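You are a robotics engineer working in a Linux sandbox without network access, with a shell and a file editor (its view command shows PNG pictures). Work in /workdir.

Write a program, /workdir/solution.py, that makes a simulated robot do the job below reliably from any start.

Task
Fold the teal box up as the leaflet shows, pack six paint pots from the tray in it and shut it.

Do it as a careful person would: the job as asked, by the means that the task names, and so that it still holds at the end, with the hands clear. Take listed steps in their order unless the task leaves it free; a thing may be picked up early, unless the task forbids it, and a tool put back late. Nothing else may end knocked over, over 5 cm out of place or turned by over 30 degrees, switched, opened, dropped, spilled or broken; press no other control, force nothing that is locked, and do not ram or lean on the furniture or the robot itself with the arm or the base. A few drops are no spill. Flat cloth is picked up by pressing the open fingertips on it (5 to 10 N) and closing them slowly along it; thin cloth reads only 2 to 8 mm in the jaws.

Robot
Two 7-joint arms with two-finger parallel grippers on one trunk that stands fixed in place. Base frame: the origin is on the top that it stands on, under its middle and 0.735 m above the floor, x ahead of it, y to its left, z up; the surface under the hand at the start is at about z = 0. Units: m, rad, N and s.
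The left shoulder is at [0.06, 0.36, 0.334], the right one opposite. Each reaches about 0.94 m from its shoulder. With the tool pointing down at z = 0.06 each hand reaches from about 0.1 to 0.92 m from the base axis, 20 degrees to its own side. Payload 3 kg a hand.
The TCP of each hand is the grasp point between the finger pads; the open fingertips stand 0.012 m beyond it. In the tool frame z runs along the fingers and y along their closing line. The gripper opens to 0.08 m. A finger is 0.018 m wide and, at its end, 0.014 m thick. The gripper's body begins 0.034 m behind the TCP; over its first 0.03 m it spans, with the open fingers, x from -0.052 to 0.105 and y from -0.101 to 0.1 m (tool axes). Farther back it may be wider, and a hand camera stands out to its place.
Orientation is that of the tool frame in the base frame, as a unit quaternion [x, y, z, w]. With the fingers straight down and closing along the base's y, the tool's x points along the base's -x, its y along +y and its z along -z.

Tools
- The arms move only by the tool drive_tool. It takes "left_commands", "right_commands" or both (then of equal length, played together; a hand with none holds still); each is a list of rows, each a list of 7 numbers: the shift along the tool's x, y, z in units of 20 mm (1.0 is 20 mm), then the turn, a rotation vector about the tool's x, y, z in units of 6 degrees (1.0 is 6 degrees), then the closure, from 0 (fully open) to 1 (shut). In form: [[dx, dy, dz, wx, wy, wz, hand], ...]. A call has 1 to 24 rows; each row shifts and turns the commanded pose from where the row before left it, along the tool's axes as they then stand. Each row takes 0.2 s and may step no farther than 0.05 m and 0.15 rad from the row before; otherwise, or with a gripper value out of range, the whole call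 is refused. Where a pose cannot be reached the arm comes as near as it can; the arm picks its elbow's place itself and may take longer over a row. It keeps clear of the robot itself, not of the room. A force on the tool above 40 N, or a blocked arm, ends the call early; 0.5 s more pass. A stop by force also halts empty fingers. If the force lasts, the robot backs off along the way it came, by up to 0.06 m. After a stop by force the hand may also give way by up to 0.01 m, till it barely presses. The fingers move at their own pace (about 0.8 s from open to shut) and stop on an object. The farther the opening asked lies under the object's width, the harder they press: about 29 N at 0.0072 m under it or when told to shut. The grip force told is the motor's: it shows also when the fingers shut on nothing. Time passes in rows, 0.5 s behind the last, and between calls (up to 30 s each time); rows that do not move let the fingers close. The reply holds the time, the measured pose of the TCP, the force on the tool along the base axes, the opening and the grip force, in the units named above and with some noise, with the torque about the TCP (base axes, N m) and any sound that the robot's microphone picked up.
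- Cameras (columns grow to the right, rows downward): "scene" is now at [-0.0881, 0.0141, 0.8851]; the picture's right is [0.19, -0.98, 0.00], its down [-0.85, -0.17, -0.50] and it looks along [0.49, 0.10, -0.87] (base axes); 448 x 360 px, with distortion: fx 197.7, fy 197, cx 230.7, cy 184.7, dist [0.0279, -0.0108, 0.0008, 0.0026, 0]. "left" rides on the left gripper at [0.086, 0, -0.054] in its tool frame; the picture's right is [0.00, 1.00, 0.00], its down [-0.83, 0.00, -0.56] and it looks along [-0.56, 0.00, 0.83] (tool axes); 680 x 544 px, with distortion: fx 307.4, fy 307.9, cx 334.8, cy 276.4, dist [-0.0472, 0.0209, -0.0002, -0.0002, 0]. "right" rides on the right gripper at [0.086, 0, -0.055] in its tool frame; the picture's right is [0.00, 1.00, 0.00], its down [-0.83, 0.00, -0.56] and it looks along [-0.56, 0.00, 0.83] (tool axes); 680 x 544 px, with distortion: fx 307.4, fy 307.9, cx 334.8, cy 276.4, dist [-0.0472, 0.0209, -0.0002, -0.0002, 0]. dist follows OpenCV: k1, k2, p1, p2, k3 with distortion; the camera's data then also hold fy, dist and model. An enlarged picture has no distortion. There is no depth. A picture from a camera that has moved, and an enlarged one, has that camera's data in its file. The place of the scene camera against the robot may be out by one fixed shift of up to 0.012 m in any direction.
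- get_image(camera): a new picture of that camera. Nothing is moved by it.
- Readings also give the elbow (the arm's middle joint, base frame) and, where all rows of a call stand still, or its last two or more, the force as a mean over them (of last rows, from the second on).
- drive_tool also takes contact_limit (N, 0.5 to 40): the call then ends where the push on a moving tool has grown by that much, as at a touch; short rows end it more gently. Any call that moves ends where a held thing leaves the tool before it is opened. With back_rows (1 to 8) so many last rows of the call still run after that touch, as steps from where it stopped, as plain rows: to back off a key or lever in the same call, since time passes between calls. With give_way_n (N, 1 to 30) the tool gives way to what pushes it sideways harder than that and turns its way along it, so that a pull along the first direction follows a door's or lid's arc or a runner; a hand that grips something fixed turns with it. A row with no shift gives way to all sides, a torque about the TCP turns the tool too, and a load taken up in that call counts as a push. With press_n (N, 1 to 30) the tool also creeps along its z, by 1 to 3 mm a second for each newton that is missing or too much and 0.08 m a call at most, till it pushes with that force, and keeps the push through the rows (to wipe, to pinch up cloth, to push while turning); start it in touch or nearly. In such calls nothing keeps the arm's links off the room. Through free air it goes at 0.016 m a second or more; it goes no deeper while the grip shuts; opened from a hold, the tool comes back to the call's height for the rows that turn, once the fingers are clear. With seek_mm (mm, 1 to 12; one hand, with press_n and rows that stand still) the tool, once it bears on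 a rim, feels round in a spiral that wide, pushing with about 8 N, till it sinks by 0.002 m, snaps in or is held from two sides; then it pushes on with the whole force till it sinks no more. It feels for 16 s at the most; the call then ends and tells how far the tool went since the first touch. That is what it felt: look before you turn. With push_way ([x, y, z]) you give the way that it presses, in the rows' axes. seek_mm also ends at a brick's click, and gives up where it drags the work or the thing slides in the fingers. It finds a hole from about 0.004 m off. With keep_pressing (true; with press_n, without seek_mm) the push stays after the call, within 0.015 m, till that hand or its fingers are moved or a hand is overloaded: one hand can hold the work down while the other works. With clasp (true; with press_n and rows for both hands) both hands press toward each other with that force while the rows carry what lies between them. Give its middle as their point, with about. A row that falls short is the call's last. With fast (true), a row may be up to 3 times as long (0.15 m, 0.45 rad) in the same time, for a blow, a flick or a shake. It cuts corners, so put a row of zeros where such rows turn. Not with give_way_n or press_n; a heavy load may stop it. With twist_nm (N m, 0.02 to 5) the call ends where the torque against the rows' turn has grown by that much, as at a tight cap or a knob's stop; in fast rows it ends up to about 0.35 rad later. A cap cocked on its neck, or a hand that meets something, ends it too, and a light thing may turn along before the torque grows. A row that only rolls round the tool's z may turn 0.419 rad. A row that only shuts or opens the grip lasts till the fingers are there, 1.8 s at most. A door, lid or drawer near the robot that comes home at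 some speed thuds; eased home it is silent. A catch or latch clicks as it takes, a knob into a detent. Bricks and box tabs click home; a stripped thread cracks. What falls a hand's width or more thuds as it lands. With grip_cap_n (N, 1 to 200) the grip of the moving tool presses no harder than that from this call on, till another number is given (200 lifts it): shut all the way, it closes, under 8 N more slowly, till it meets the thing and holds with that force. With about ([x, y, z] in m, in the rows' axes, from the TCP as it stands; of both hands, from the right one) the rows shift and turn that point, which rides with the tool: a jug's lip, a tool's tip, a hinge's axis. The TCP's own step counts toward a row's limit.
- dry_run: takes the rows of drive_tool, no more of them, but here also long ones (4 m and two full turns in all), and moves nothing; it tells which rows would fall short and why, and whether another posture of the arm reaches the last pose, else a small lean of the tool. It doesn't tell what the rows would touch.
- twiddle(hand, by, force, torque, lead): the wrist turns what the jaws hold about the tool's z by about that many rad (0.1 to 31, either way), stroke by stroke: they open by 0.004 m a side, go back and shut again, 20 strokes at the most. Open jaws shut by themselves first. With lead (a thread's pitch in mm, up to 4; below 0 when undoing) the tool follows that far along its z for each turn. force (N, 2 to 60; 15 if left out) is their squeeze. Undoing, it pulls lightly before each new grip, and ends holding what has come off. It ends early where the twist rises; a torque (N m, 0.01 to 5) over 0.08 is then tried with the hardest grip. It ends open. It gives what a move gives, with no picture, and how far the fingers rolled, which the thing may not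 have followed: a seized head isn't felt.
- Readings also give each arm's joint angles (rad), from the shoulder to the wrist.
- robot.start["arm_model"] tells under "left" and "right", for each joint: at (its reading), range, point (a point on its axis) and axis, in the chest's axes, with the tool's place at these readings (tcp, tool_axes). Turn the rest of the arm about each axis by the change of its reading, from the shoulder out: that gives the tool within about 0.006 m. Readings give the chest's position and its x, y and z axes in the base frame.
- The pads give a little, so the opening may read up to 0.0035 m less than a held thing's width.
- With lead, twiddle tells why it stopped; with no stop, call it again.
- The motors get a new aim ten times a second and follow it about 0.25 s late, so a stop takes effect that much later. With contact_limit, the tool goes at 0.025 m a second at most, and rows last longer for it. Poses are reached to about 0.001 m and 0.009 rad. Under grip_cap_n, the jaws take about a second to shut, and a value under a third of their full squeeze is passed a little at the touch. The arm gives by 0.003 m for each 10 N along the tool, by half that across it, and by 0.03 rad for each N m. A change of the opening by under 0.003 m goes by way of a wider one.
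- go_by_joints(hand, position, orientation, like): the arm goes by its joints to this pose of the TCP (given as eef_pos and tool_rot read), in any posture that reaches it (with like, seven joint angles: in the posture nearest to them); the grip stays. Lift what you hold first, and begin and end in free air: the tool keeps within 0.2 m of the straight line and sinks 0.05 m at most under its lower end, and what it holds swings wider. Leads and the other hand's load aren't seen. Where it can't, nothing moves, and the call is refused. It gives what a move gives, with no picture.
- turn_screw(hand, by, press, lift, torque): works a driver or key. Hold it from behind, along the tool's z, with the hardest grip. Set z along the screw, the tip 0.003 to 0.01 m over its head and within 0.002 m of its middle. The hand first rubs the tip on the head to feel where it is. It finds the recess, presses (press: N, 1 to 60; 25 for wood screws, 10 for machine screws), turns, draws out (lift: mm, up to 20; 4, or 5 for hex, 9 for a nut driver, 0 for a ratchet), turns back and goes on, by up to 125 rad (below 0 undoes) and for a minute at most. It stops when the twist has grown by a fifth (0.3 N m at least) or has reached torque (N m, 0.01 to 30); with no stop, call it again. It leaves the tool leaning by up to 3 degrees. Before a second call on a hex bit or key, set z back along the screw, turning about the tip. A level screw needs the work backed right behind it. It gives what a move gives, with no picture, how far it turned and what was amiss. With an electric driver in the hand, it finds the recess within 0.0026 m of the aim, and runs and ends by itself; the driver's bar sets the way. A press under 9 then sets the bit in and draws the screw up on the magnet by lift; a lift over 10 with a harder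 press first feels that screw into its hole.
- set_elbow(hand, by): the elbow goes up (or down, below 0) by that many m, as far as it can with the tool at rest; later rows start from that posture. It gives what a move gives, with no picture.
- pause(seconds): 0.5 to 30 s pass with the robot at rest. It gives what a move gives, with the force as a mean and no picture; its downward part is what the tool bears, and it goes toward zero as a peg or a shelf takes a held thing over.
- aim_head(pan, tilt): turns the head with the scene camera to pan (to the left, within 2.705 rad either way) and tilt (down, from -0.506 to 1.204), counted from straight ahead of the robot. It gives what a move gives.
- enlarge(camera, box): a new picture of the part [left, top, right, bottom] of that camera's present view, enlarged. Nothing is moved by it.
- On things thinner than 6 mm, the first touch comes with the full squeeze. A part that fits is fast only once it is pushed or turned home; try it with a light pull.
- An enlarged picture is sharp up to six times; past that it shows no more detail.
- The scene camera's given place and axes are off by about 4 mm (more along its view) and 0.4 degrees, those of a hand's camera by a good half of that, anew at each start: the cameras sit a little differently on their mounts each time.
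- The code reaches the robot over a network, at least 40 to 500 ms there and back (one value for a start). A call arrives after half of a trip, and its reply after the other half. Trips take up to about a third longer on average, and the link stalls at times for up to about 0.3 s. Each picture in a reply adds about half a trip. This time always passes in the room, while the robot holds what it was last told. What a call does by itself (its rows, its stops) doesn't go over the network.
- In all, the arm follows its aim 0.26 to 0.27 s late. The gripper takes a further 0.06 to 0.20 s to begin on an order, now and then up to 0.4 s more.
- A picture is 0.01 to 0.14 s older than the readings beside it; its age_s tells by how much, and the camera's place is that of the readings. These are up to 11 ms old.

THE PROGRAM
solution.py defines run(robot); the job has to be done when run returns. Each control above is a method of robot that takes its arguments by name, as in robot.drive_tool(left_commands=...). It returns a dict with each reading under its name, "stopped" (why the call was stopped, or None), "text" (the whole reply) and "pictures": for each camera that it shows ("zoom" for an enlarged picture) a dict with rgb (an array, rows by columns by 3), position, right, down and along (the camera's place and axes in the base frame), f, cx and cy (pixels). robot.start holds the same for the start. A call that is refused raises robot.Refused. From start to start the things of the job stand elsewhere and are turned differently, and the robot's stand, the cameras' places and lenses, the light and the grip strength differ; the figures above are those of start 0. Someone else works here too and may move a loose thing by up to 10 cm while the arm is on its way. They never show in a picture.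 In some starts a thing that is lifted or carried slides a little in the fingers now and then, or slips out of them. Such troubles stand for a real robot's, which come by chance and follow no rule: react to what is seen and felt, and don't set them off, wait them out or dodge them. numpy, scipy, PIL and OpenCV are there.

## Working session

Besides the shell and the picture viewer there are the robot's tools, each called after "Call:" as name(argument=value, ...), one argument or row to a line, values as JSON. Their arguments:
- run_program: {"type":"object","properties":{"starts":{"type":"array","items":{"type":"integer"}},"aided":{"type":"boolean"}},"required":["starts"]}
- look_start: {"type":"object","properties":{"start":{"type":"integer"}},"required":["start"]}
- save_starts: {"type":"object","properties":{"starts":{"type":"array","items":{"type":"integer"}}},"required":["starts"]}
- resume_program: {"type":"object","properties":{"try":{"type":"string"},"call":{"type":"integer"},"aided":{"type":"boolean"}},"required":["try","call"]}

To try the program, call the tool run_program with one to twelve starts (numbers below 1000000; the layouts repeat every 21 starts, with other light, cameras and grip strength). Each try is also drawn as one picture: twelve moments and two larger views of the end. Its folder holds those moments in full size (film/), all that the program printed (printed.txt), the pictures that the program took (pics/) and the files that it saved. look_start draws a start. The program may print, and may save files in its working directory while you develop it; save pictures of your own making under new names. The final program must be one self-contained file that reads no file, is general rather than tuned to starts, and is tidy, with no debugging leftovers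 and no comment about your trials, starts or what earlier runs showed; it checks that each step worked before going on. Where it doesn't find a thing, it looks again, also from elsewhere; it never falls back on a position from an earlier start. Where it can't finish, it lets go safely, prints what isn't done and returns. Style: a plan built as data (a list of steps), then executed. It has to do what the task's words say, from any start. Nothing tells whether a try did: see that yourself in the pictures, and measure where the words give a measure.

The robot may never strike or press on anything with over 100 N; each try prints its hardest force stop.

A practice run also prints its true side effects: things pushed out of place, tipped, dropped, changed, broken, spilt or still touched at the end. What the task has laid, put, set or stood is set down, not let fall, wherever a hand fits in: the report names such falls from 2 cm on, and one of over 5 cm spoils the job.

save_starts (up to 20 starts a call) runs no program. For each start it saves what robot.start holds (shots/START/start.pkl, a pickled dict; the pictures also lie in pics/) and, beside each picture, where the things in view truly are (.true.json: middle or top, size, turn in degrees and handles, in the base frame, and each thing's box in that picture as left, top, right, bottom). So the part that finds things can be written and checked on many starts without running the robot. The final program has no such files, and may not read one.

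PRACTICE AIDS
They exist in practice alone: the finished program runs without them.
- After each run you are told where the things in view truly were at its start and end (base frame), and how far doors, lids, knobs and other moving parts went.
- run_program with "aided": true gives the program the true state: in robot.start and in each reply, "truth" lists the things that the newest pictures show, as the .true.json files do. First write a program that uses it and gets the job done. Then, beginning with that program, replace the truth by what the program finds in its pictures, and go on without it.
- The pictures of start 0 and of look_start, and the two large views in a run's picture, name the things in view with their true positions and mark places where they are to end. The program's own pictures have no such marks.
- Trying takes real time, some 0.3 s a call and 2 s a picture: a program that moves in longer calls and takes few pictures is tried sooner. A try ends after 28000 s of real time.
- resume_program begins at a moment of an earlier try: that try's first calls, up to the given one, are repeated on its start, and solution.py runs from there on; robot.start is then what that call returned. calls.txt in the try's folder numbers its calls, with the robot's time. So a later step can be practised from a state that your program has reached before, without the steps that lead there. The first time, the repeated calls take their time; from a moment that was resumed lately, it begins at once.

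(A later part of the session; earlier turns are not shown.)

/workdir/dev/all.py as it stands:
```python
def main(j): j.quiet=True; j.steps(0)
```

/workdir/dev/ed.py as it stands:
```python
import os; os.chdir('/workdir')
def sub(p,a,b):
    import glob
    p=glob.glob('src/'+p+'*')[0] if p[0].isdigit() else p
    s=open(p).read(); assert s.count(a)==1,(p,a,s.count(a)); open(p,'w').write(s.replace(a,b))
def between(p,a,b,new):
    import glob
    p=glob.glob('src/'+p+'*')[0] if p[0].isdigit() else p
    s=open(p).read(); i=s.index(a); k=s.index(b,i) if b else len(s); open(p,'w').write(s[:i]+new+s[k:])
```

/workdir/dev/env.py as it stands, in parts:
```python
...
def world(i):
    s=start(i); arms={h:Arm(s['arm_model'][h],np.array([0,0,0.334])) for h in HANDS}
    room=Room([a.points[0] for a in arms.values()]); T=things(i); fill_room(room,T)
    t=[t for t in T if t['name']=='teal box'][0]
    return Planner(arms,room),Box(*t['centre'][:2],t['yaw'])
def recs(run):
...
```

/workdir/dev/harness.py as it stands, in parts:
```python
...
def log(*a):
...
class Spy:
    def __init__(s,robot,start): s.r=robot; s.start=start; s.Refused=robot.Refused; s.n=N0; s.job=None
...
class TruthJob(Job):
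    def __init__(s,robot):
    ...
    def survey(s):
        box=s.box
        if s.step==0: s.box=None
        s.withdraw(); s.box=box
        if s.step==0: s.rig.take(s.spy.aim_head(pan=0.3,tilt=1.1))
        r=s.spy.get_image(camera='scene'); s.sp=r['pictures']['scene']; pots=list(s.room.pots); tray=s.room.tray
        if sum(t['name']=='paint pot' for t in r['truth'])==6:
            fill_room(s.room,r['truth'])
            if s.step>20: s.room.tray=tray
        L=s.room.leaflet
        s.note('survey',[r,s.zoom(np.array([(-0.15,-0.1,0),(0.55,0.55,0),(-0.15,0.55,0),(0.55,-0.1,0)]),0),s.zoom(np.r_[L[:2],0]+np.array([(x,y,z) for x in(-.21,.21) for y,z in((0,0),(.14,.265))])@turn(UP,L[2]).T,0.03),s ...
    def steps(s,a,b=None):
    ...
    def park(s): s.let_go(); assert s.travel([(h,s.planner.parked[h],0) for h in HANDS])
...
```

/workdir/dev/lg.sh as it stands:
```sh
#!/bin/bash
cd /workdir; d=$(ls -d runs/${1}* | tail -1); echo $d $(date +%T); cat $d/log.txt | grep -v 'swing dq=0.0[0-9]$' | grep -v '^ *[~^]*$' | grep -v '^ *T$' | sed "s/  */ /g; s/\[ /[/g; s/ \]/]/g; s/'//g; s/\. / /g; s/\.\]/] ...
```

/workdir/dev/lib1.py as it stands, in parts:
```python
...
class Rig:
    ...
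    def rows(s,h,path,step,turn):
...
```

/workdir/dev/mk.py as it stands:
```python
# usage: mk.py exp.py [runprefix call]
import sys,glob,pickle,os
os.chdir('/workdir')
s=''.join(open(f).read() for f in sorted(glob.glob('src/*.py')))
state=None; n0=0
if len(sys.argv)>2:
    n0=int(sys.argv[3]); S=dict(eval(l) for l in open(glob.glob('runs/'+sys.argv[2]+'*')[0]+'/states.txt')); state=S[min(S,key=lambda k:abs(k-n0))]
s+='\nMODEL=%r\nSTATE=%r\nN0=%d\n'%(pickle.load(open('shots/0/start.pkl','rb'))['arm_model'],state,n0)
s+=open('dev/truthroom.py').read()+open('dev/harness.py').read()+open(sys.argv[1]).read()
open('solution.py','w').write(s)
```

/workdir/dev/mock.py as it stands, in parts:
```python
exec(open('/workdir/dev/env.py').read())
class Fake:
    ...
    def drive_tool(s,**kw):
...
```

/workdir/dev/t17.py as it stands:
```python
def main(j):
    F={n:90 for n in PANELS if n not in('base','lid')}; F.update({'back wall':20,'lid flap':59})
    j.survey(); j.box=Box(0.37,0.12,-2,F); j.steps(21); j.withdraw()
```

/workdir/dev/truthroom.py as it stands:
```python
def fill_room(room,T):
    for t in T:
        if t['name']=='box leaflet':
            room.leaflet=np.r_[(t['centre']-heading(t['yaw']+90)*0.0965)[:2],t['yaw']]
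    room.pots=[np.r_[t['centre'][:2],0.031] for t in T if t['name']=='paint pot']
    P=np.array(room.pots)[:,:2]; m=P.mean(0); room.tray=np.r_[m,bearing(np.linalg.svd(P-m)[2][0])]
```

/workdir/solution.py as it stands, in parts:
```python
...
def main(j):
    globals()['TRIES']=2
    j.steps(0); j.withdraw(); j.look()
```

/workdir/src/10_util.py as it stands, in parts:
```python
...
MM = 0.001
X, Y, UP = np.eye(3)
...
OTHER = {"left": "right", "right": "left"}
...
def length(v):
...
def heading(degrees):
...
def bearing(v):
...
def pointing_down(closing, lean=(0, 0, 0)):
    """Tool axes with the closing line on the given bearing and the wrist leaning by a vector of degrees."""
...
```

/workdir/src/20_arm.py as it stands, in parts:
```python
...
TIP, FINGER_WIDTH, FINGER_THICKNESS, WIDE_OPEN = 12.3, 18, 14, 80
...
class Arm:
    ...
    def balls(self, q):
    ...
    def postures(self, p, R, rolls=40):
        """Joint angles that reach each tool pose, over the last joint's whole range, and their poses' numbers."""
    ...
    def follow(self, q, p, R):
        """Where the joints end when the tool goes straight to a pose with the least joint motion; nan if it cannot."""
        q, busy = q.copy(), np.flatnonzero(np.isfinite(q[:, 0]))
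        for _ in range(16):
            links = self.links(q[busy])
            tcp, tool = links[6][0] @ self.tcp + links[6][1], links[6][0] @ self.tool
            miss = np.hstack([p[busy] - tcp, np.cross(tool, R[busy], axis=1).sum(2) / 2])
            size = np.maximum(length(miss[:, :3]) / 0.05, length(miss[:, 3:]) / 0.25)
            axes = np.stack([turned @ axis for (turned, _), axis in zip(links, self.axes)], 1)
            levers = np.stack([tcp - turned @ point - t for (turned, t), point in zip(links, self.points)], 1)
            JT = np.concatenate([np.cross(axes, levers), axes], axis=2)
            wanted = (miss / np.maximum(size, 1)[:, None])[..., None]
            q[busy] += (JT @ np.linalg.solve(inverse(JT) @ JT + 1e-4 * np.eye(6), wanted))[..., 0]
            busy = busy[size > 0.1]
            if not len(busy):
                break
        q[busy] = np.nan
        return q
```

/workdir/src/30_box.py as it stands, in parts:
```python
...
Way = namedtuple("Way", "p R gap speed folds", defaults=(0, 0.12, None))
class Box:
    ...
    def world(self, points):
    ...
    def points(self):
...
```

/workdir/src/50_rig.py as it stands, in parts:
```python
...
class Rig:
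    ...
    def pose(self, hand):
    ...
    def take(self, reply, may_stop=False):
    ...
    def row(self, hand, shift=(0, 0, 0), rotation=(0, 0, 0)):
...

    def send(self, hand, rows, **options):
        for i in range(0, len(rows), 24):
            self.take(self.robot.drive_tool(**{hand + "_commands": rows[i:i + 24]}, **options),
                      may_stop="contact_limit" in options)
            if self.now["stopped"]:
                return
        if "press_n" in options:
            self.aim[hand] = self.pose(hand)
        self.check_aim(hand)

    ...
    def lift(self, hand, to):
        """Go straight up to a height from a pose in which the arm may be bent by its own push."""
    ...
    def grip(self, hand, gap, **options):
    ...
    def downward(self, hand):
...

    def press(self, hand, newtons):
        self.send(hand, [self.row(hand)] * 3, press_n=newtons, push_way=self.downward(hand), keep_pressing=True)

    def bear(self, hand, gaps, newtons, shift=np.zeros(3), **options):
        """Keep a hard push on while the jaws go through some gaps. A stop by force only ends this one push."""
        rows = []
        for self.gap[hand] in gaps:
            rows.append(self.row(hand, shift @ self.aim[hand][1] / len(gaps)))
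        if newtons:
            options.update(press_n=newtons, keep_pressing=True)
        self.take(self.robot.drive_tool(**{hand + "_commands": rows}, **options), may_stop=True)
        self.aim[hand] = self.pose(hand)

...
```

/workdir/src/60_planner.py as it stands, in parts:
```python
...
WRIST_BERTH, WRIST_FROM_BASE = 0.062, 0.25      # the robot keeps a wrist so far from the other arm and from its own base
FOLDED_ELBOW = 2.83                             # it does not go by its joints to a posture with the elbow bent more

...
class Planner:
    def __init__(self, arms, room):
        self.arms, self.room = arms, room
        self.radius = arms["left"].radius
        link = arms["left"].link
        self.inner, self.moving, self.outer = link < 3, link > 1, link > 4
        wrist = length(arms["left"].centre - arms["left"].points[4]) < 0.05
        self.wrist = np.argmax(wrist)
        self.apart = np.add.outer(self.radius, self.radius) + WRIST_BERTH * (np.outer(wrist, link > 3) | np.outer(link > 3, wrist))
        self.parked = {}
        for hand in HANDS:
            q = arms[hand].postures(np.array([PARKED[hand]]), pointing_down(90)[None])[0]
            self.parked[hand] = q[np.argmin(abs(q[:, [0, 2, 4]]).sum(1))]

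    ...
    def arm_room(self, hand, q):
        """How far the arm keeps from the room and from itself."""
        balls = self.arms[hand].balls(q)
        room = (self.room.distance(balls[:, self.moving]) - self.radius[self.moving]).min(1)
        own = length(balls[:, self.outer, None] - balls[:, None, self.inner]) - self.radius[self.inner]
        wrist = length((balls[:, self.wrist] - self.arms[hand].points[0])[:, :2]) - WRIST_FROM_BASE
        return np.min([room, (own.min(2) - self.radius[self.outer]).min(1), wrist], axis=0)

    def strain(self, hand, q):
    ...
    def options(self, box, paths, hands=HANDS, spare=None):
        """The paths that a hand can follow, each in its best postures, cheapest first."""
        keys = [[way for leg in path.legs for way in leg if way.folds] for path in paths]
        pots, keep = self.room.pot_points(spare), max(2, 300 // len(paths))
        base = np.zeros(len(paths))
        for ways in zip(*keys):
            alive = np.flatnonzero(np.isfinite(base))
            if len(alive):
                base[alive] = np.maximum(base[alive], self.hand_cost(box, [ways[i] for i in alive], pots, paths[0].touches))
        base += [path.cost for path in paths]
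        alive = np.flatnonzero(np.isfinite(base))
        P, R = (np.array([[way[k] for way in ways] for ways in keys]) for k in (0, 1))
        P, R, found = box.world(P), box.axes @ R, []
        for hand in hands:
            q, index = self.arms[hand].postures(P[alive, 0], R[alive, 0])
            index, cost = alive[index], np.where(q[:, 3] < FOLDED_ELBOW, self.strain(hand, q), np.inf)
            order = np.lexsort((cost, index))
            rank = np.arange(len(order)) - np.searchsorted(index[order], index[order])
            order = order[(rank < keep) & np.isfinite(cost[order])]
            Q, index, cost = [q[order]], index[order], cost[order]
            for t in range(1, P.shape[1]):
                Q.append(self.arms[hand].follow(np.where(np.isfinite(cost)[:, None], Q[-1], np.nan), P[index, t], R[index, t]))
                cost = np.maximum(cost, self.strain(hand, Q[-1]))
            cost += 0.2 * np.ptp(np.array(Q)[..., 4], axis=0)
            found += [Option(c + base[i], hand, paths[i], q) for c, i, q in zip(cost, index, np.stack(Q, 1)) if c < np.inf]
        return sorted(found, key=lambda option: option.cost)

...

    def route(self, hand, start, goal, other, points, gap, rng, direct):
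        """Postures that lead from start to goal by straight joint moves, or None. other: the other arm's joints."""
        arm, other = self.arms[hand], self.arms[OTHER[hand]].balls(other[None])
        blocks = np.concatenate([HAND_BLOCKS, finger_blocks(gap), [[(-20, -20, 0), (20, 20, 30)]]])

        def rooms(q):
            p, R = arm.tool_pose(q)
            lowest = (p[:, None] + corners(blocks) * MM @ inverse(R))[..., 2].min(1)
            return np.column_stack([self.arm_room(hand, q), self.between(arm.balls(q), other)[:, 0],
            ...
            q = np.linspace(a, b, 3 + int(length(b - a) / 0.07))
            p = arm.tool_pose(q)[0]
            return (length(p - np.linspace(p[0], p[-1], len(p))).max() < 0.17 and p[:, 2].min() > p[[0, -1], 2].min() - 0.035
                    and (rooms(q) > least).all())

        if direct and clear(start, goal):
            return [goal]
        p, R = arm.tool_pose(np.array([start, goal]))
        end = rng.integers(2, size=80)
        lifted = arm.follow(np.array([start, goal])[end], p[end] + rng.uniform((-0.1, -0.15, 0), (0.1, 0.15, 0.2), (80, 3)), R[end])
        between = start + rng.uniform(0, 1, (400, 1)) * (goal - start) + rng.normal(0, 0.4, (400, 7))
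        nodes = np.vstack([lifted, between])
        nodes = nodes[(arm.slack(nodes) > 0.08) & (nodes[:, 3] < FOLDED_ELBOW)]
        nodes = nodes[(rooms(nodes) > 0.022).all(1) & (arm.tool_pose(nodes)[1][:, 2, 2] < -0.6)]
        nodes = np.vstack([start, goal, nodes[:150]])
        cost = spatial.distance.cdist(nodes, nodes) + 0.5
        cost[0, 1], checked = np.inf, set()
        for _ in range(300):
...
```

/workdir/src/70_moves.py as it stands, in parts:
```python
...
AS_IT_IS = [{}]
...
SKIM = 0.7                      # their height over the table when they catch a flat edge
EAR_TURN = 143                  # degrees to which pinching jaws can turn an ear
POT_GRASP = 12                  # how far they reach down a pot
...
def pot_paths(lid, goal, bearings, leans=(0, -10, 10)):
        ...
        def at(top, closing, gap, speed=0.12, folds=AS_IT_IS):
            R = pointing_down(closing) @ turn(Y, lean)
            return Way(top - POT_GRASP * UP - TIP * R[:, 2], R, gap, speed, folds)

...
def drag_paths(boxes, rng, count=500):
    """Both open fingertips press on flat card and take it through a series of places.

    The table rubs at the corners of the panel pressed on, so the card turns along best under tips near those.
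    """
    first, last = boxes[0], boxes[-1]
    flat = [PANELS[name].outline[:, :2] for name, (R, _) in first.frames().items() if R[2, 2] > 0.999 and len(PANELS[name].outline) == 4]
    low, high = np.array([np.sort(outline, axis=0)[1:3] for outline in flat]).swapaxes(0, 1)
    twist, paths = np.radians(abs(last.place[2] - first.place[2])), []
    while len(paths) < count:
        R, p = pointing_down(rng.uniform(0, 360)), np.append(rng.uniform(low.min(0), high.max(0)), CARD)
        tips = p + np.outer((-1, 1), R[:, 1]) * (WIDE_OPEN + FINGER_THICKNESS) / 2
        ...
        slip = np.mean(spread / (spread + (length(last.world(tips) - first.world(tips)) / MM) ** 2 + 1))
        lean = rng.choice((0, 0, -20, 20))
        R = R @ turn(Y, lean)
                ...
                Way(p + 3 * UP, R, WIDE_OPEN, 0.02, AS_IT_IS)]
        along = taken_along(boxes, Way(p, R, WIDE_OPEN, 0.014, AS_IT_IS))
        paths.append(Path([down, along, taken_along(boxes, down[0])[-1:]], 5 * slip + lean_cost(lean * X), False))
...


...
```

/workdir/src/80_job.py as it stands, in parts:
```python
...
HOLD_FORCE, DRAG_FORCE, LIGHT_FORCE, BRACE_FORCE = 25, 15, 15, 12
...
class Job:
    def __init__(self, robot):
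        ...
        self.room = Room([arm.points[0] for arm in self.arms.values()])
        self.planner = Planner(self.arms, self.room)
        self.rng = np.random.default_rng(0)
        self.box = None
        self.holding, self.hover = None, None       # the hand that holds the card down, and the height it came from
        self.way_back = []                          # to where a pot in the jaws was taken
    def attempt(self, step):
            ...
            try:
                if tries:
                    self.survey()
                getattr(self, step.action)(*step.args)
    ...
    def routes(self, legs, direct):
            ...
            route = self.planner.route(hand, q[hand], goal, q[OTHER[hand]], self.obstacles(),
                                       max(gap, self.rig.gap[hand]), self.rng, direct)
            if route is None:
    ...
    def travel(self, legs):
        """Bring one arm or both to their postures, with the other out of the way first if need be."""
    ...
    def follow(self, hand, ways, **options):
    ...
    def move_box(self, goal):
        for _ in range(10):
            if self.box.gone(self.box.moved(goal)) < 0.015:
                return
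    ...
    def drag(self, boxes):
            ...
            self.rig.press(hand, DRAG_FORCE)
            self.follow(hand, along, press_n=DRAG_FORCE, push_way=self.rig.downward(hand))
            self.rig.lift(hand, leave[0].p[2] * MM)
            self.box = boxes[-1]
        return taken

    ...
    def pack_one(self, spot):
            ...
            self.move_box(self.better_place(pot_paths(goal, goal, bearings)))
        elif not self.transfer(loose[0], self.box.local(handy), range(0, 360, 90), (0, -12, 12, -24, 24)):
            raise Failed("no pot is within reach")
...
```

```bash
cd /workdir && python3 - <<'E'
exec(open('/workdir/dev/ed.py').read())
sub('50','''    def send(self, hand, rows, **options):
        for i in range(0, len(rows), 24):
            self.take(self.robot.drive_tool(**{hand + "_commands": rows[i:i + 24]}, **options),
                      may_stop="contact_limit" in options)
''','''    def send(self, hand, rows, may_stop=False, **options):
        for i in range(0, len(rows), 24):
            self.take(self.robot.drive_tool(**{hand + "_commands": rows[i:i + 24]}, **options),
                      may_stop or "contact_limit" in options)
''')
between('50','    def press(','    def bear(','''    def press(self, hand, newtons):
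        for may_stop in (True, True, False):
            self.send(hand, [self.row(hand)] * 3, may_stop, press_n=newtons, push_way=self.downward(hand), keep_pressing=True)
            if not self.now["stopped"]:
                return

''')
sub('80','''            self.follow(hand, along, press_n=DRAG_FORCE, push_way=self.rig.downward(hand))
            self.rig.lift(hand, leave[0].p[2] * MM)
            self.box = boxes[-1]
''','''            self.follow(hand, along, may_stop=True, press_n=DRAG_FORCE, push_way=self.rig.downward(hand))
            self.box = min(boxes, key=lambda box: length(box.world(down[-1].p) - self.rig.pose(hand)[0]))
            self.rig.lift(hand, leave[0].p[2] * MM)
''')
sub('80','''        for _ in range(10):
            if self.box.gone''','''        for _ in range(16):
            if self.box.gone''')
sub('70','Way(p, R, WIDE_OPEN, 0.014, AS_IT_IS)','Way(p, R, WIDE_OPEN, DRAG_SPEED, AS_IT_IS)')
sub('70','EAR_TURN = 143 ','DRAG_SPEED = 0.01               # m/s at which flat card slides without chattering\nEAR_TURN = 143 ')
E
cp dev/x.py dev/full.py
cat > dev/x.py <<'E'
def probe(j,h,p,R):
    p0,R0=j.rig.aim[h]
    r=j.spy.dry_run(**{h+'_commands':[j.rig.row(h,(p-p0)@R0,Rotation.from_matrix(R0.T@R).as_rotvec())]})
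    return r
def main(j):
    j.steps(0,1)
    import re
    h='left'; first=True
    for cam in (65,245):
        q=j.arms[h].postures(np.array([(0.19,-0.12,0.14)]),pointing_down(cam-90)[None])[0]; q=q[np.argmin(j.planner.strain(h,q))]
        assert j.travel([(h,q,0)]); j.rig.grip(h,60)
        for b,lean,z in [(65,0,0.03),(65,0,0.1),(65,24,0.03),(65,24,0.1),(65,45,0.03),(65,60,0.03),(30,0,0.03),(85,0,0.03),(85,24,0.03)]:
            lo,hi=0.06,0.26; R=pointing_down(cam-90+b-65,lean*heading(b)); why=''
            for _ in range(6):
                m=(lo+hi)/2; r=probe(j,h,np.array([0.06,-0.36,z])+m*heading(b),R)
                if first: log(r); first=False
                if 'short' in r['text'] and 'meet' in r['text']: lo=m; why=r['text']
                else: hi=m
            log('cam',round(bearing(R[:,0])),'b',b,'lean',lean,'z',z,'r %.3f'%hi,why[:130].replace('\n',' '))
    j.park(); j.steps(1,3)
E
python3 dev/mk.py dev/x.py
```

```text
(no output)
```

Call:
run_program(
  starts=[8,13],
  aided=true,
)

```text
start 8: the program ran to its end; ended at 209 s after 244 calls; force stops 4, the hardest at 40 N; side effects: none; picture: runs/066_start8/film.png
truly, at the start (base frame, m): teal box middle [0.187, 0.181, 0.002], turned -119.0 degrees; paint pot middle [0.272, -0.084, 0.018], turned -82.0 degrees; teal box inside top [0.189, 0.18, 0.003], turned -119.0 degrees; paint pot middle [0.148, -0.18, 0.018], turned -84.0 degrees; paint pot middle [0.217, -0.165, 0.018], turned -96.0 degrees; paint pot middle [0.285, -0.151, 0.018], turned -68.0 degrees; paint pot middle [0.135, -0.113, 0.018], turned -98.0 degrees; paint pot middle [0.203, -0.099, 0.018], turned -70.0 degrees; box leaflet middle [0.633, 0.174, 0.133], turned -99.0 degrees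; teal box left lid wing middle [0.412, 0.169, 0.002], turned to 0.0 degrees (shut 90.0, open 0.0); teal box lid flap middle [0.442, 0.04, 0.002], turned to 0.0 degrees (shut 90.0, open 0.0); teal box lid middle [0.361, 0.084, 0.002], turned to 0.0 degrees (shut 90.0, open 0.0); teal box left back ear middle [0.329, 0.228, 0.002], turned to 0.0 degrees (shut 90.0, open 0.0); teal box back wall middle [0.277, 0.132, 0.002], turned to -0.0 degrees (shut 90.0, open 0.0); teal box right lid wing middle [0.316, -0.004, 0.002], turned to 0.0 degrees (shut 90.0, open 0.0); folded blue t-shirt middle [0.325, -0.467, 0.031], turned -89.0 degrees
truly, at the end (base frame, m): teal box middle [0.3, 0.191, 0.002], turned -17.0 degrees; paint pot middle [0.272, -0.084, 0.018], turned -82.0 degrees; teal box inside top [0.3, 0.193, 0.003], turned -17.0 degrees; paint pot middle [0.148, -0.18, 0.018], turned -84.0 degrees; paint pot middle [0.217, -0.165, 0.018], turned -96.0 degrees; paint pot middle [0.285, -0.151, 0.018], turned -68.0 degrees; paint pot middle [0.135, -0.113, 0.018], turned -98.0 degrees; paint pot middle [0.203, -0.099, 0.018], turned -70.0 degrees; teal box back wall middle [0.329, 0.289, 0.002], turned to 0.0 degrees (shut 90.0, open 0.0); teal box left side middle [0.195, 0.223, 0.002], turned to 0.2 degrees (shut 90.0, open 0.0); teal box right side middle [0.404, 0.159, 0.002], turned to 0.1 degrees (shut 90.0, open 0.0); teal box left back ear middle [0.224, 0.32, 0.002], turned to 0.0 degrees (shut 90.0, open 0.0); teal box right back ear middle [0.434, 0.256, 0.002], turned to 0.1 degrees (shut 90.0, open 0.0); teal box lid middle [0.358, 0.382, 0.002], turned to -0.0 degrees (shut 90.0, open 0.0); teal box front wall middle [0.27, 0.093, 0.002], turned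 to -0.0 degrees (shut 90.0, open 0.0); teal box wall top middle [0.261, 0.066, 0.002], turned to -0.1 degrees (shut 90.0, open 0.0)
truly, parts that move: teal box left lid wing turns from 90 (shut) to 0 (open) degrees: 0 at the start, 0 to 0.2 on the way, 0.2 at the end; teal box lid flap turns from 90 (shut) to 0 (open) degrees: 0 at the start, 0 to 0.2 on the way, 0 at the end; teal box lid turns from 90 (shut) to 0 (open) degrees: 0 at the start, 0 to 0 on the way, -0 at the end; teal box left back ear turns from 90 (shut) to 0 (open) degrees: 0 at the start, 0 to 0 on the way, 0 at the end; teal box back wall turns from 90 (shut) to 0 (open) degrees: -0 at the start, -0.1 to -0 on the way, 0 at the end; teal box right lid wing turns from 90 (shut) to 0 (open) degrees: 0 at the start, 0 to 0.2 on the way, 0.2 at the end; teal box left side turns from 90 (shut) to 0 (open) degrees: -0 at the start, -0 to 0.2 on the way, 0.2 at the end; teal box left front ear turns from 90 (shut) to 0 (open) degrees: -0 at the start, -0 to -0 on the way, 0 at the end

start 13: the program ran to its end; ended at 179 s after 225 calls; force stops 1, the hardest at 40 N; side effects: none; picture: runs/066_start13/film.png
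truly, at the start (base frame, m): teal box middle [0.054, 0.179, 0.002], turned -91.0 degrees; paint pot middle [0.248, -0.069, 0.018], turned 99.0 degrees; teal box inside top [0.056, 0.179, 0.003], turned -91.0 degrees; paint pot middle [0.181, -0.087, 0.018], turned 87.0 degrees; paint pot middle [0.132, -0.171, 0.018], turned 101.0 degrees; paint pot middle [0.199, -0.153, 0.018], turned 113.0 degrees; paint pot middle [0.113, -0.106, 0.018], turned 115.0 degrees; paint pot middle [0.267, -0.134, 0.018], turned 85.0 degrees; box leaflet middle [0.54, 0.057, 0.133], turned -97.0 degrees; teal box lid flap middle [0.346, 0.172, 0.002], turned to 0.0 degrees (shut 90.0, open 0.0); folded blue t-shirt middle [0.275, -0.517, 0.031], turned -89.0 degrees; folded green t-shirt middle [0.278, -0.513, 0.01], turned -91.0 degrees
truly, at the end (base frame, m): teal box middle [0.282, 0.201, 0.002], turned -14.0 degrees; paint pot middle [0.248, -0.069, 0.018], turned 99.0 degrees; teal box inside top [0.282, 0.203, 0.003], turned -14.0 degrees; paint pot middle [0.181, -0.087, 0.018], turned 87.0 degrees; paint pot middle [0.132, -0.171, 0.018], turned 101.0 degrees; paint pot middle [0.199, -0.153, 0.018], turned 113.0 degrees; paint pot middle [0.113, -0.106, 0.018], turned 115.0 degrees; paint pot middle [0.267, -0.134, 0.018], turned 85.0 degrees; teal box back wall middle [0.306, 0.3, 0.002], turned to 0.0 degrees (shut 90.0, open 0.0); teal box right side middle [0.388, 0.175, 0.002], turned to 0.0 degrees (shut 90.0, open 0.0); teal box right back ear middle [0.412, 0.274, 0.002], turned to 0.1 degrees (shut 90.0, open 0.0); teal box left side middle [0.175, 0.227, 0.002], turned to 0.0 degrees (shut 90.0, open 0.0); teal box left back ear middle [0.199, 0.326, 0.002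], turned to 0.0 degrees (shut 90.0, open 0.0); teal box lid middle [0.329, 0.395, 0.002], turned to 0.0 degrees (shut 90.0, open 0.0); teal box front wall middle [0.257, 0.102, 0.002], turned to -0.0 degrees (shut 90.0, open 0.0); teal box wall top middle [0.251, 0.074, 0.002], turned to -0.2 degrees (shut 90.0, open 0.0)
truly, parts that move: teal box lid flap turns from 90 (shut) to 0 (open) degrees: 0 at the start, 0 to 0 on the way, -0 at the end; teal box left lid wing turns from 90 (shut) to 0 (open) degrees: 0 at the start, 0 to 0.3 on the way, 0.3 at the end; teal box left back ear turns from 90 (shut) to 0 (open) degrees: 0 at the start, 0 to 0 on the way, 0 at the end; teal box right back ear turns from 90 (shut) to 0 (open) degrees: 0 at the start, 0 to 0.2 on the way, 0.1 at the end; teal box right lid wing turns from 90 (shut) to 0 (open) degrees: 0 at the start, 0 to 0.2 on the way, 0.2 at the end; teal box right side turns from 90 (shut) to 0 (open) degrees: -0 at the start, -0 to -0 on the way, 0 at the end; teal box back wall turns from 90 (shut) to 0 (open) degrees: -0 at the start, -0 to -0 on the way, 0 at the end; teal box right front ear turns from 90 (shut) to 0 (open) degrees: -0 at the start, -0 to 0.2 on the way, 0.2 at the end
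```

```bash
cd /workdir; grep -a '^cam\|^{' runs/066_start8/log.txt | cut -c1-250; for s in 8 13; do dev/lg.sh 066_start$s | grep -v '^cam\|^{' | grep 'stopped\|T @\|==\|Error' | cut -c1-90 | uniq | tr '\n' '|'; echo; done
```

```text
{'stopped': None, 'text': 'every row is in reach', 'every row is in reach': '', 'truth': [{'name': 'teal box', 'centre': [0.187, 0.181, 0.002], 'size': [0.168, 0.153, 0.003], 'yaw': -119.0, 'tilt': 0, 'foot_top_z': [0.0, 0.003]}, {'name': 'paint pot'
cam 65 b 65 lean 0 z 0.03 r 0.160 left hand would fall short: row 1 (row 1: the arm would meet the other arm; short by 0.023 m and 0.0 rad; no clear posture reaches
cam 65 b 65 lean 0 z 0.1 r 0.185 left hand would fall short: row 1 (row 1: the arm would meet the other arm; short by 0.004 m and 0.0 rad; no clear posture reaches
cam 65 b 65 lean 24 z 0.03 r 0.132 left hand would fall short: row 1 (row 1: the arm would meet the robot's body; short by 0.009 m and 0.017 rad; no clear posture re
cam 65 b 65 lean 24 z 0.1 r 0.113 left hand would fall short: row 1 (row 1: the arm would meet the robot's body; short by 0.004 m and 0.017 rad; no clear posture re
cam 65 b 65 lean 45 z 0.03 r 0.110 left hand would fall short: row 1 (row 1: the arm would meet the robot's body; short by 0.008 m and 0.035 rad; no clear posture re
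cam 65 b 65 lean 60 z 0.03 r 0.113 left hand would fall short: row 1 (row 1: the arm would meet the robot's body; short by 0.007 m and 0.035 rad; no clear posture re
cam 30 b 30 lean 0 z 0.03 r 0.157 left hand would fall short: row 1 (row 1: the arm would meet the robot's body; short by 0.008 m and 0.017 rad; no clear posture re
cam 85 b 85 lean 0 z 0.03 r 0.169 left hand would fall short: row 1 (row 1: the arm would meet the other arm; short by 0.033 m and 0.07 rad; no clear posture reache
cam 85 b 85 lean 24 z 0.03 r 0.132 left hand would fall short: row 1 (row 1: the arm would meet the robot's body; short by 0.008 m and 0.017 rad; no clear posture re
cam -115 b 65 lean 0 z 0.03 r 0.213 left hand would fall short: row 1 (row 1: the arm would meet the robot's body; short by 0.007 m and 0.0 rad; no clear posture reac
cam -115 b 65 lean 0 z 0.1 r 0.198 left hand would fall short: row 1 (row 1: the arm would meet the robot's body; short by 0.006 m and 0.0 rad; no clear posture reac
cam -115 b 65 lean 24 z 0.03 r 0.176 left hand would fall short: row 1 (row 1: the arm would meet the robot's body; short by 0.009 m and 0.035 rad; no clear posture re
cam -115 b 65 lean 24 z 0.1 r 0.135 left hand would fall short: row 1 (row 1: the arm would meet the other arm; short by 0.006 m and 0.017 rad; no clear posture reach
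cam -115 b 65 lean 45 z 0.03 r 0.138 left hand would fall short: row 1 (row 1: the arm would meet the robot's body; short by 0.01 m and 0.035 rad; no clear posture rea
cam -115 b 65 lean 60 z 0.03 r 0.113 left hand would fall short: row 1 (row 1: the arm would meet the robot's body; short by 0.007 m and 0.035 rad; no clear posture re
cam -150 b 30 lean 0 z 0.03 r 0.207 left hand would fall short: row 1 (row 1: the arm would meet the robot's body; short by 0.046 m and 0.157 rad; no clear posture re
cam -95 b 85 lean 0 z 0.03 r 0.213 left hand would fall short: row 1 (row 1: the arm would meet the robot's body; short by 0.009 m and 0.017 rad; no clear posture re
cam -95 b 85 lean 24 z 0.03 r 0.176 left hand would fall short: row 1 (row 1: the arm would meet the robot's body; short by 0.011 m and 0.035 rad; no clear posture re
 T @[187 181 -119]| T @[187 182 -119] |== 0 find the box, the pots and the leaflet call 8 real 10 cpu 1| T @[187 181 -119] | T @[204 193 -95] | T @[227 198 -69] |157 t90 r [99.1 11.8 15.5] F [0.2 -0.9 2.6] M o79.8 h0 stopped in row 3 (right hand): the |159 t93 r [99.4 23.5 15.6] F [0.5 -0.2 -0.2] M o80.0 h-1 stopped in row 9 (right hand): th| T @[231 198 -66] | T @[252 203 -45] |183 t123 r [59.1 -109.4 15.5] F [0.2 -0.4 3] M o80.0 h0 stopped in row 3 (right hand): the| T @[297 189 -22] |197 t148 r [-15 -167.6 15.3] F [-0.4 -0.2 2.8] M o80.0 h0 stopped in row 3 (right hand): t| T @[300 191 -17] |== 1 bring the blank within reach of both hands call 203 real 336 cpu 10| T @[300 191 -17] | T @[299 191 -17] | T @[300 191 -17] | T @[299 191 -17] |== 2 measure the blank from several sides call 244 real 411 cpu 11|
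 T @[54 179 -91]| T @[54 179 -91] |== 0 find the box, the pots and the leaflet call 8 real 9 cpu 1| T @[54 179 -91] | T @[117 194 -71] | T @[168 196 -55] | T @[218 194 -37] | T @[218 194 -38] |167 t98 r [83.4 -74.4 15.5] F [0.2 -0.5 2.9] M o80.0 h0 stopped in row 3 (right hand): the| T @[276 199 -17] | T @[282 201 -14] |== 1 bring the blank within reach of both hands call 186 real 297 cpu 8| T @[282 201 -14] |== 2 measure the blank from several sides call 225 real 381 cpu 9|
```

```bash
cd /workdir; python3 - <<'E'
exec(open('/workdir/dev/ed.py').read())
sub('70','lean = rng.choice((0, 0, -20, 20))','lean = rng.choice((-7, 7, -20, 20))')
sub('70','return Way(top - POT_GRASP * UP - TIP * R[:, 2], R, gap, speed, folds)','return Way(top - (POT_GRASP + TIP) * R[:, 2], R, gap, speed, folds)')
sub('80','(0, -12, 12, -24, 24)','(0, -14, 14, -27, 27)')
sub('60','FOLDED_ELBOW =','PALM_FROM_BASE = 0.153                          # and a palm from the other base\nFOLDED_ELBOW =')
sub('60','''        return np.min([room, (own.min(2) - self.radius[self.outer]).min(1), wrist], axis=0)''','''        palm = length((balls[:, self.palm] - self.arms[OTHER[hand]].points[0])[..., :2]).min(1) - PALM_FROM_BASE
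        return np.min([room, (own.min(2) - self.radius[self.outer]).min(1), wrist, palm], axis=0)''')
sub('60','self.wrist = np.argmax(wrist)','self.wrist, self.palm = np.argmax(wrist), np.argmax(link == 6) + np.arange(1, 4)')
sub('60','''    def __init__(self, arms, room):
        self.arms, self.room = arms, room
''','''    def __init__(self, arms, room, rng):
        self.arms, self.room, self.rng = arms, room, rng
        self.whim = 0                   # random cost added to each path, so that a new try goes another way
''')
sub('60','base += [path.cost for path in paths]','base += [path.cost + self.whim * self.rng.random() for path in paths]')
sub('60','other, points, gap, rng, direct):','other, points, gap, direct):')
sub('60','''        end = rng.integers(2, size=80)
''','''        rng = self.rng
        end = rng.integers(2, size=80)
''')
sub('80','self.rig.gap[hand]), self.rng, direct)','self.rig.gap[hand]), direct)')
sub('80','''        self.planner = Planner(self.arms, self.room)
        self.rng = np.random.default_rng(0)
''','''        self.rng = np.random.default_rng(0)
        self.planner = Planner(self.arms, self.room, self.rng)
''')
sub('80','''            try:
                if tries:''','''            self.planner.whim = 0.5 * tries
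            try:
                if tries:''')
sub('dev/env.py','Planner(arms,room)','Planner(arms,room,np.random.default_rng(0))')
sub('dev/harness.py',"""            if s.step>20: s.room.tray=tray
""","""            if s.step>20: s.room.tray=tray
        elif s.step==0: log('!! pots unseen')
""")
E
cp dev/full.py dev/x.py; sed -i "s/'TRIES'\]=2/'TRIES']=3/" dev/x.py; cp dev/x.py dev/full.py
for i in 6 14; do python3 dev/mock.py dev/t17.py $i 2>&1 | tail -5 & done; wait; python3 dev/mock.py dev/all.py 9 | tail -1; python3 dev/mk.py dev/x.py
```

```text
 l c2.47 p[-240. -365.] cam70 lean[ 9. 24.] gap38 
 l c0.08 p[-192. -229.] cam110 lean[-0. -0.] gap38 
== 26 pack pot 6 t=137 calls 71 cpu 7 [ 0.37  0.12 -2.  ]
 r c1.57 p[-75. -86.] cam-164 lean[-26.  -2.] gap0  l c0.66 p[ 40. 238.] cam-0 lean[-0. 44.] gap80 
== 27 shut the lid t=182 calls 94 cpu 11 [ 0.37  0.12 -2.  ]
 l c0.07 p[-179. -236.] cam110 lean[-0. -0.] gap38 
== 26 pack pot 6 t=141 calls 71 cpu 8 [ 0.37  0.12 -2.  ]
 r c1.57 p[-75. -86.] cam-164 lean[-26.  -2.] gap0  l c0.66 p[ 40. 238.] cam-0 lean[-0. 44.] gap80 NO ROUTE
 r c1.74 p[-75. -85.] cam-149 lean[-42. -13.] gap0  l c0.74 p[ 40. 238.] cam-0 lean[-0. 44.] gap80 
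== 27 shut the lid t=188 calls 95 cpu 18 [ 0.37  0.12 -2.  ]
== 27 shut the lid t=830 calls 374 cpu 62 [ 0.37  0.12 -2.  ]
```

```bash
cd /workdir && python3 - <<'E'
exec(open('/workdir/dev/ed.py').read())
sub('70','Way(top - (POT_GRASP + TIP) * R[:, 2], R,','Way(top - POT_GRASP * UP - (2 * TIP, 2 * TIP, TIP) * R[:, 2], R,')
E
for i in 6 14; do python3 dev/mock.py dev/t17.py $i 2>&1 | tail -5 & done; wait; python3 dev/mk.py dev/x.py
```

```text
 l c2.84 p[-240. -365.] cam70 lean[ 9. 24.] gap38 
 l c0.28 p[-192. -229.] cam110 lean[-0. -0.] gap38 
== 26 pack pot 6 t=144 calls 74 cpu 8 [ 0.37  0.12 -2.  ]
 r c1.47 p[-76. -85.] cam-150 lean[-41.  -9.] gap0  l c0.66 p[ 40. 238.] cam-0 lean[-0. 44.] gap80 
== 27 shut the lid t=189 calls 98 cpu 12 [ 0.37  0.12 -2.  ]
 l c2.13 p[-286. -343.] cam90 lean[-0. 14.] gap38 
 l c0.26 p[-179. -236.] cam110 lean[-0. -0.] gap38 
== 26 pack pot 6 t=150 calls 75 cpu 9 [ 0.37  0.12 -2.  ]
 r c1.47 p[-76. -85.] cam-150 lean[-41.  -9.] gap0  l c0.66 p[ 40. 238.] cam-0 lean[-0. 44.] gap80 
== 27 shut the lid t=198 calls 100 cpu 15 [ 0.37  0.12 -2.  ]
```

```bash
cd /workdir && python3 - <<'E'
exec(open('/workdir/dev/ed.py').read())
sub('70','Way(top - POT_GRASP * UP - (2 * TIP, 2 * TIP, TIP) * R[:, 2], R,','Way(top - (POT_GRASP + 8) * UP - (TIP + 8) * R[:, 2], R,')
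E
for i in 14; do python3 dev/mock.py dev/t17.py $i 2>&1 | tail -5 & done; wait; python3 dev/mk.py dev/x.py
```

```text
 l c3.10 p[-241. -367.] cam70 lean[ 9. 24.] gap38 
 l c0.28 p[-192. -229.] cam110 lean[-0. -0.] gap38 
== 26 pack pot 6 t=144 calls 74 cpu 8 [ 0.37  0.12 -2.  ]
 r c1.47 p[-76. -85.] cam-150 lean[-41.  -9.] gap0  l c0.66 p[ 40. 238.] cam-0 lean[-0. 44.] gap80 
== 27 shut the lid t=189 calls 98 cpu 11 [ 0.37  0.12 -2.  ]
```

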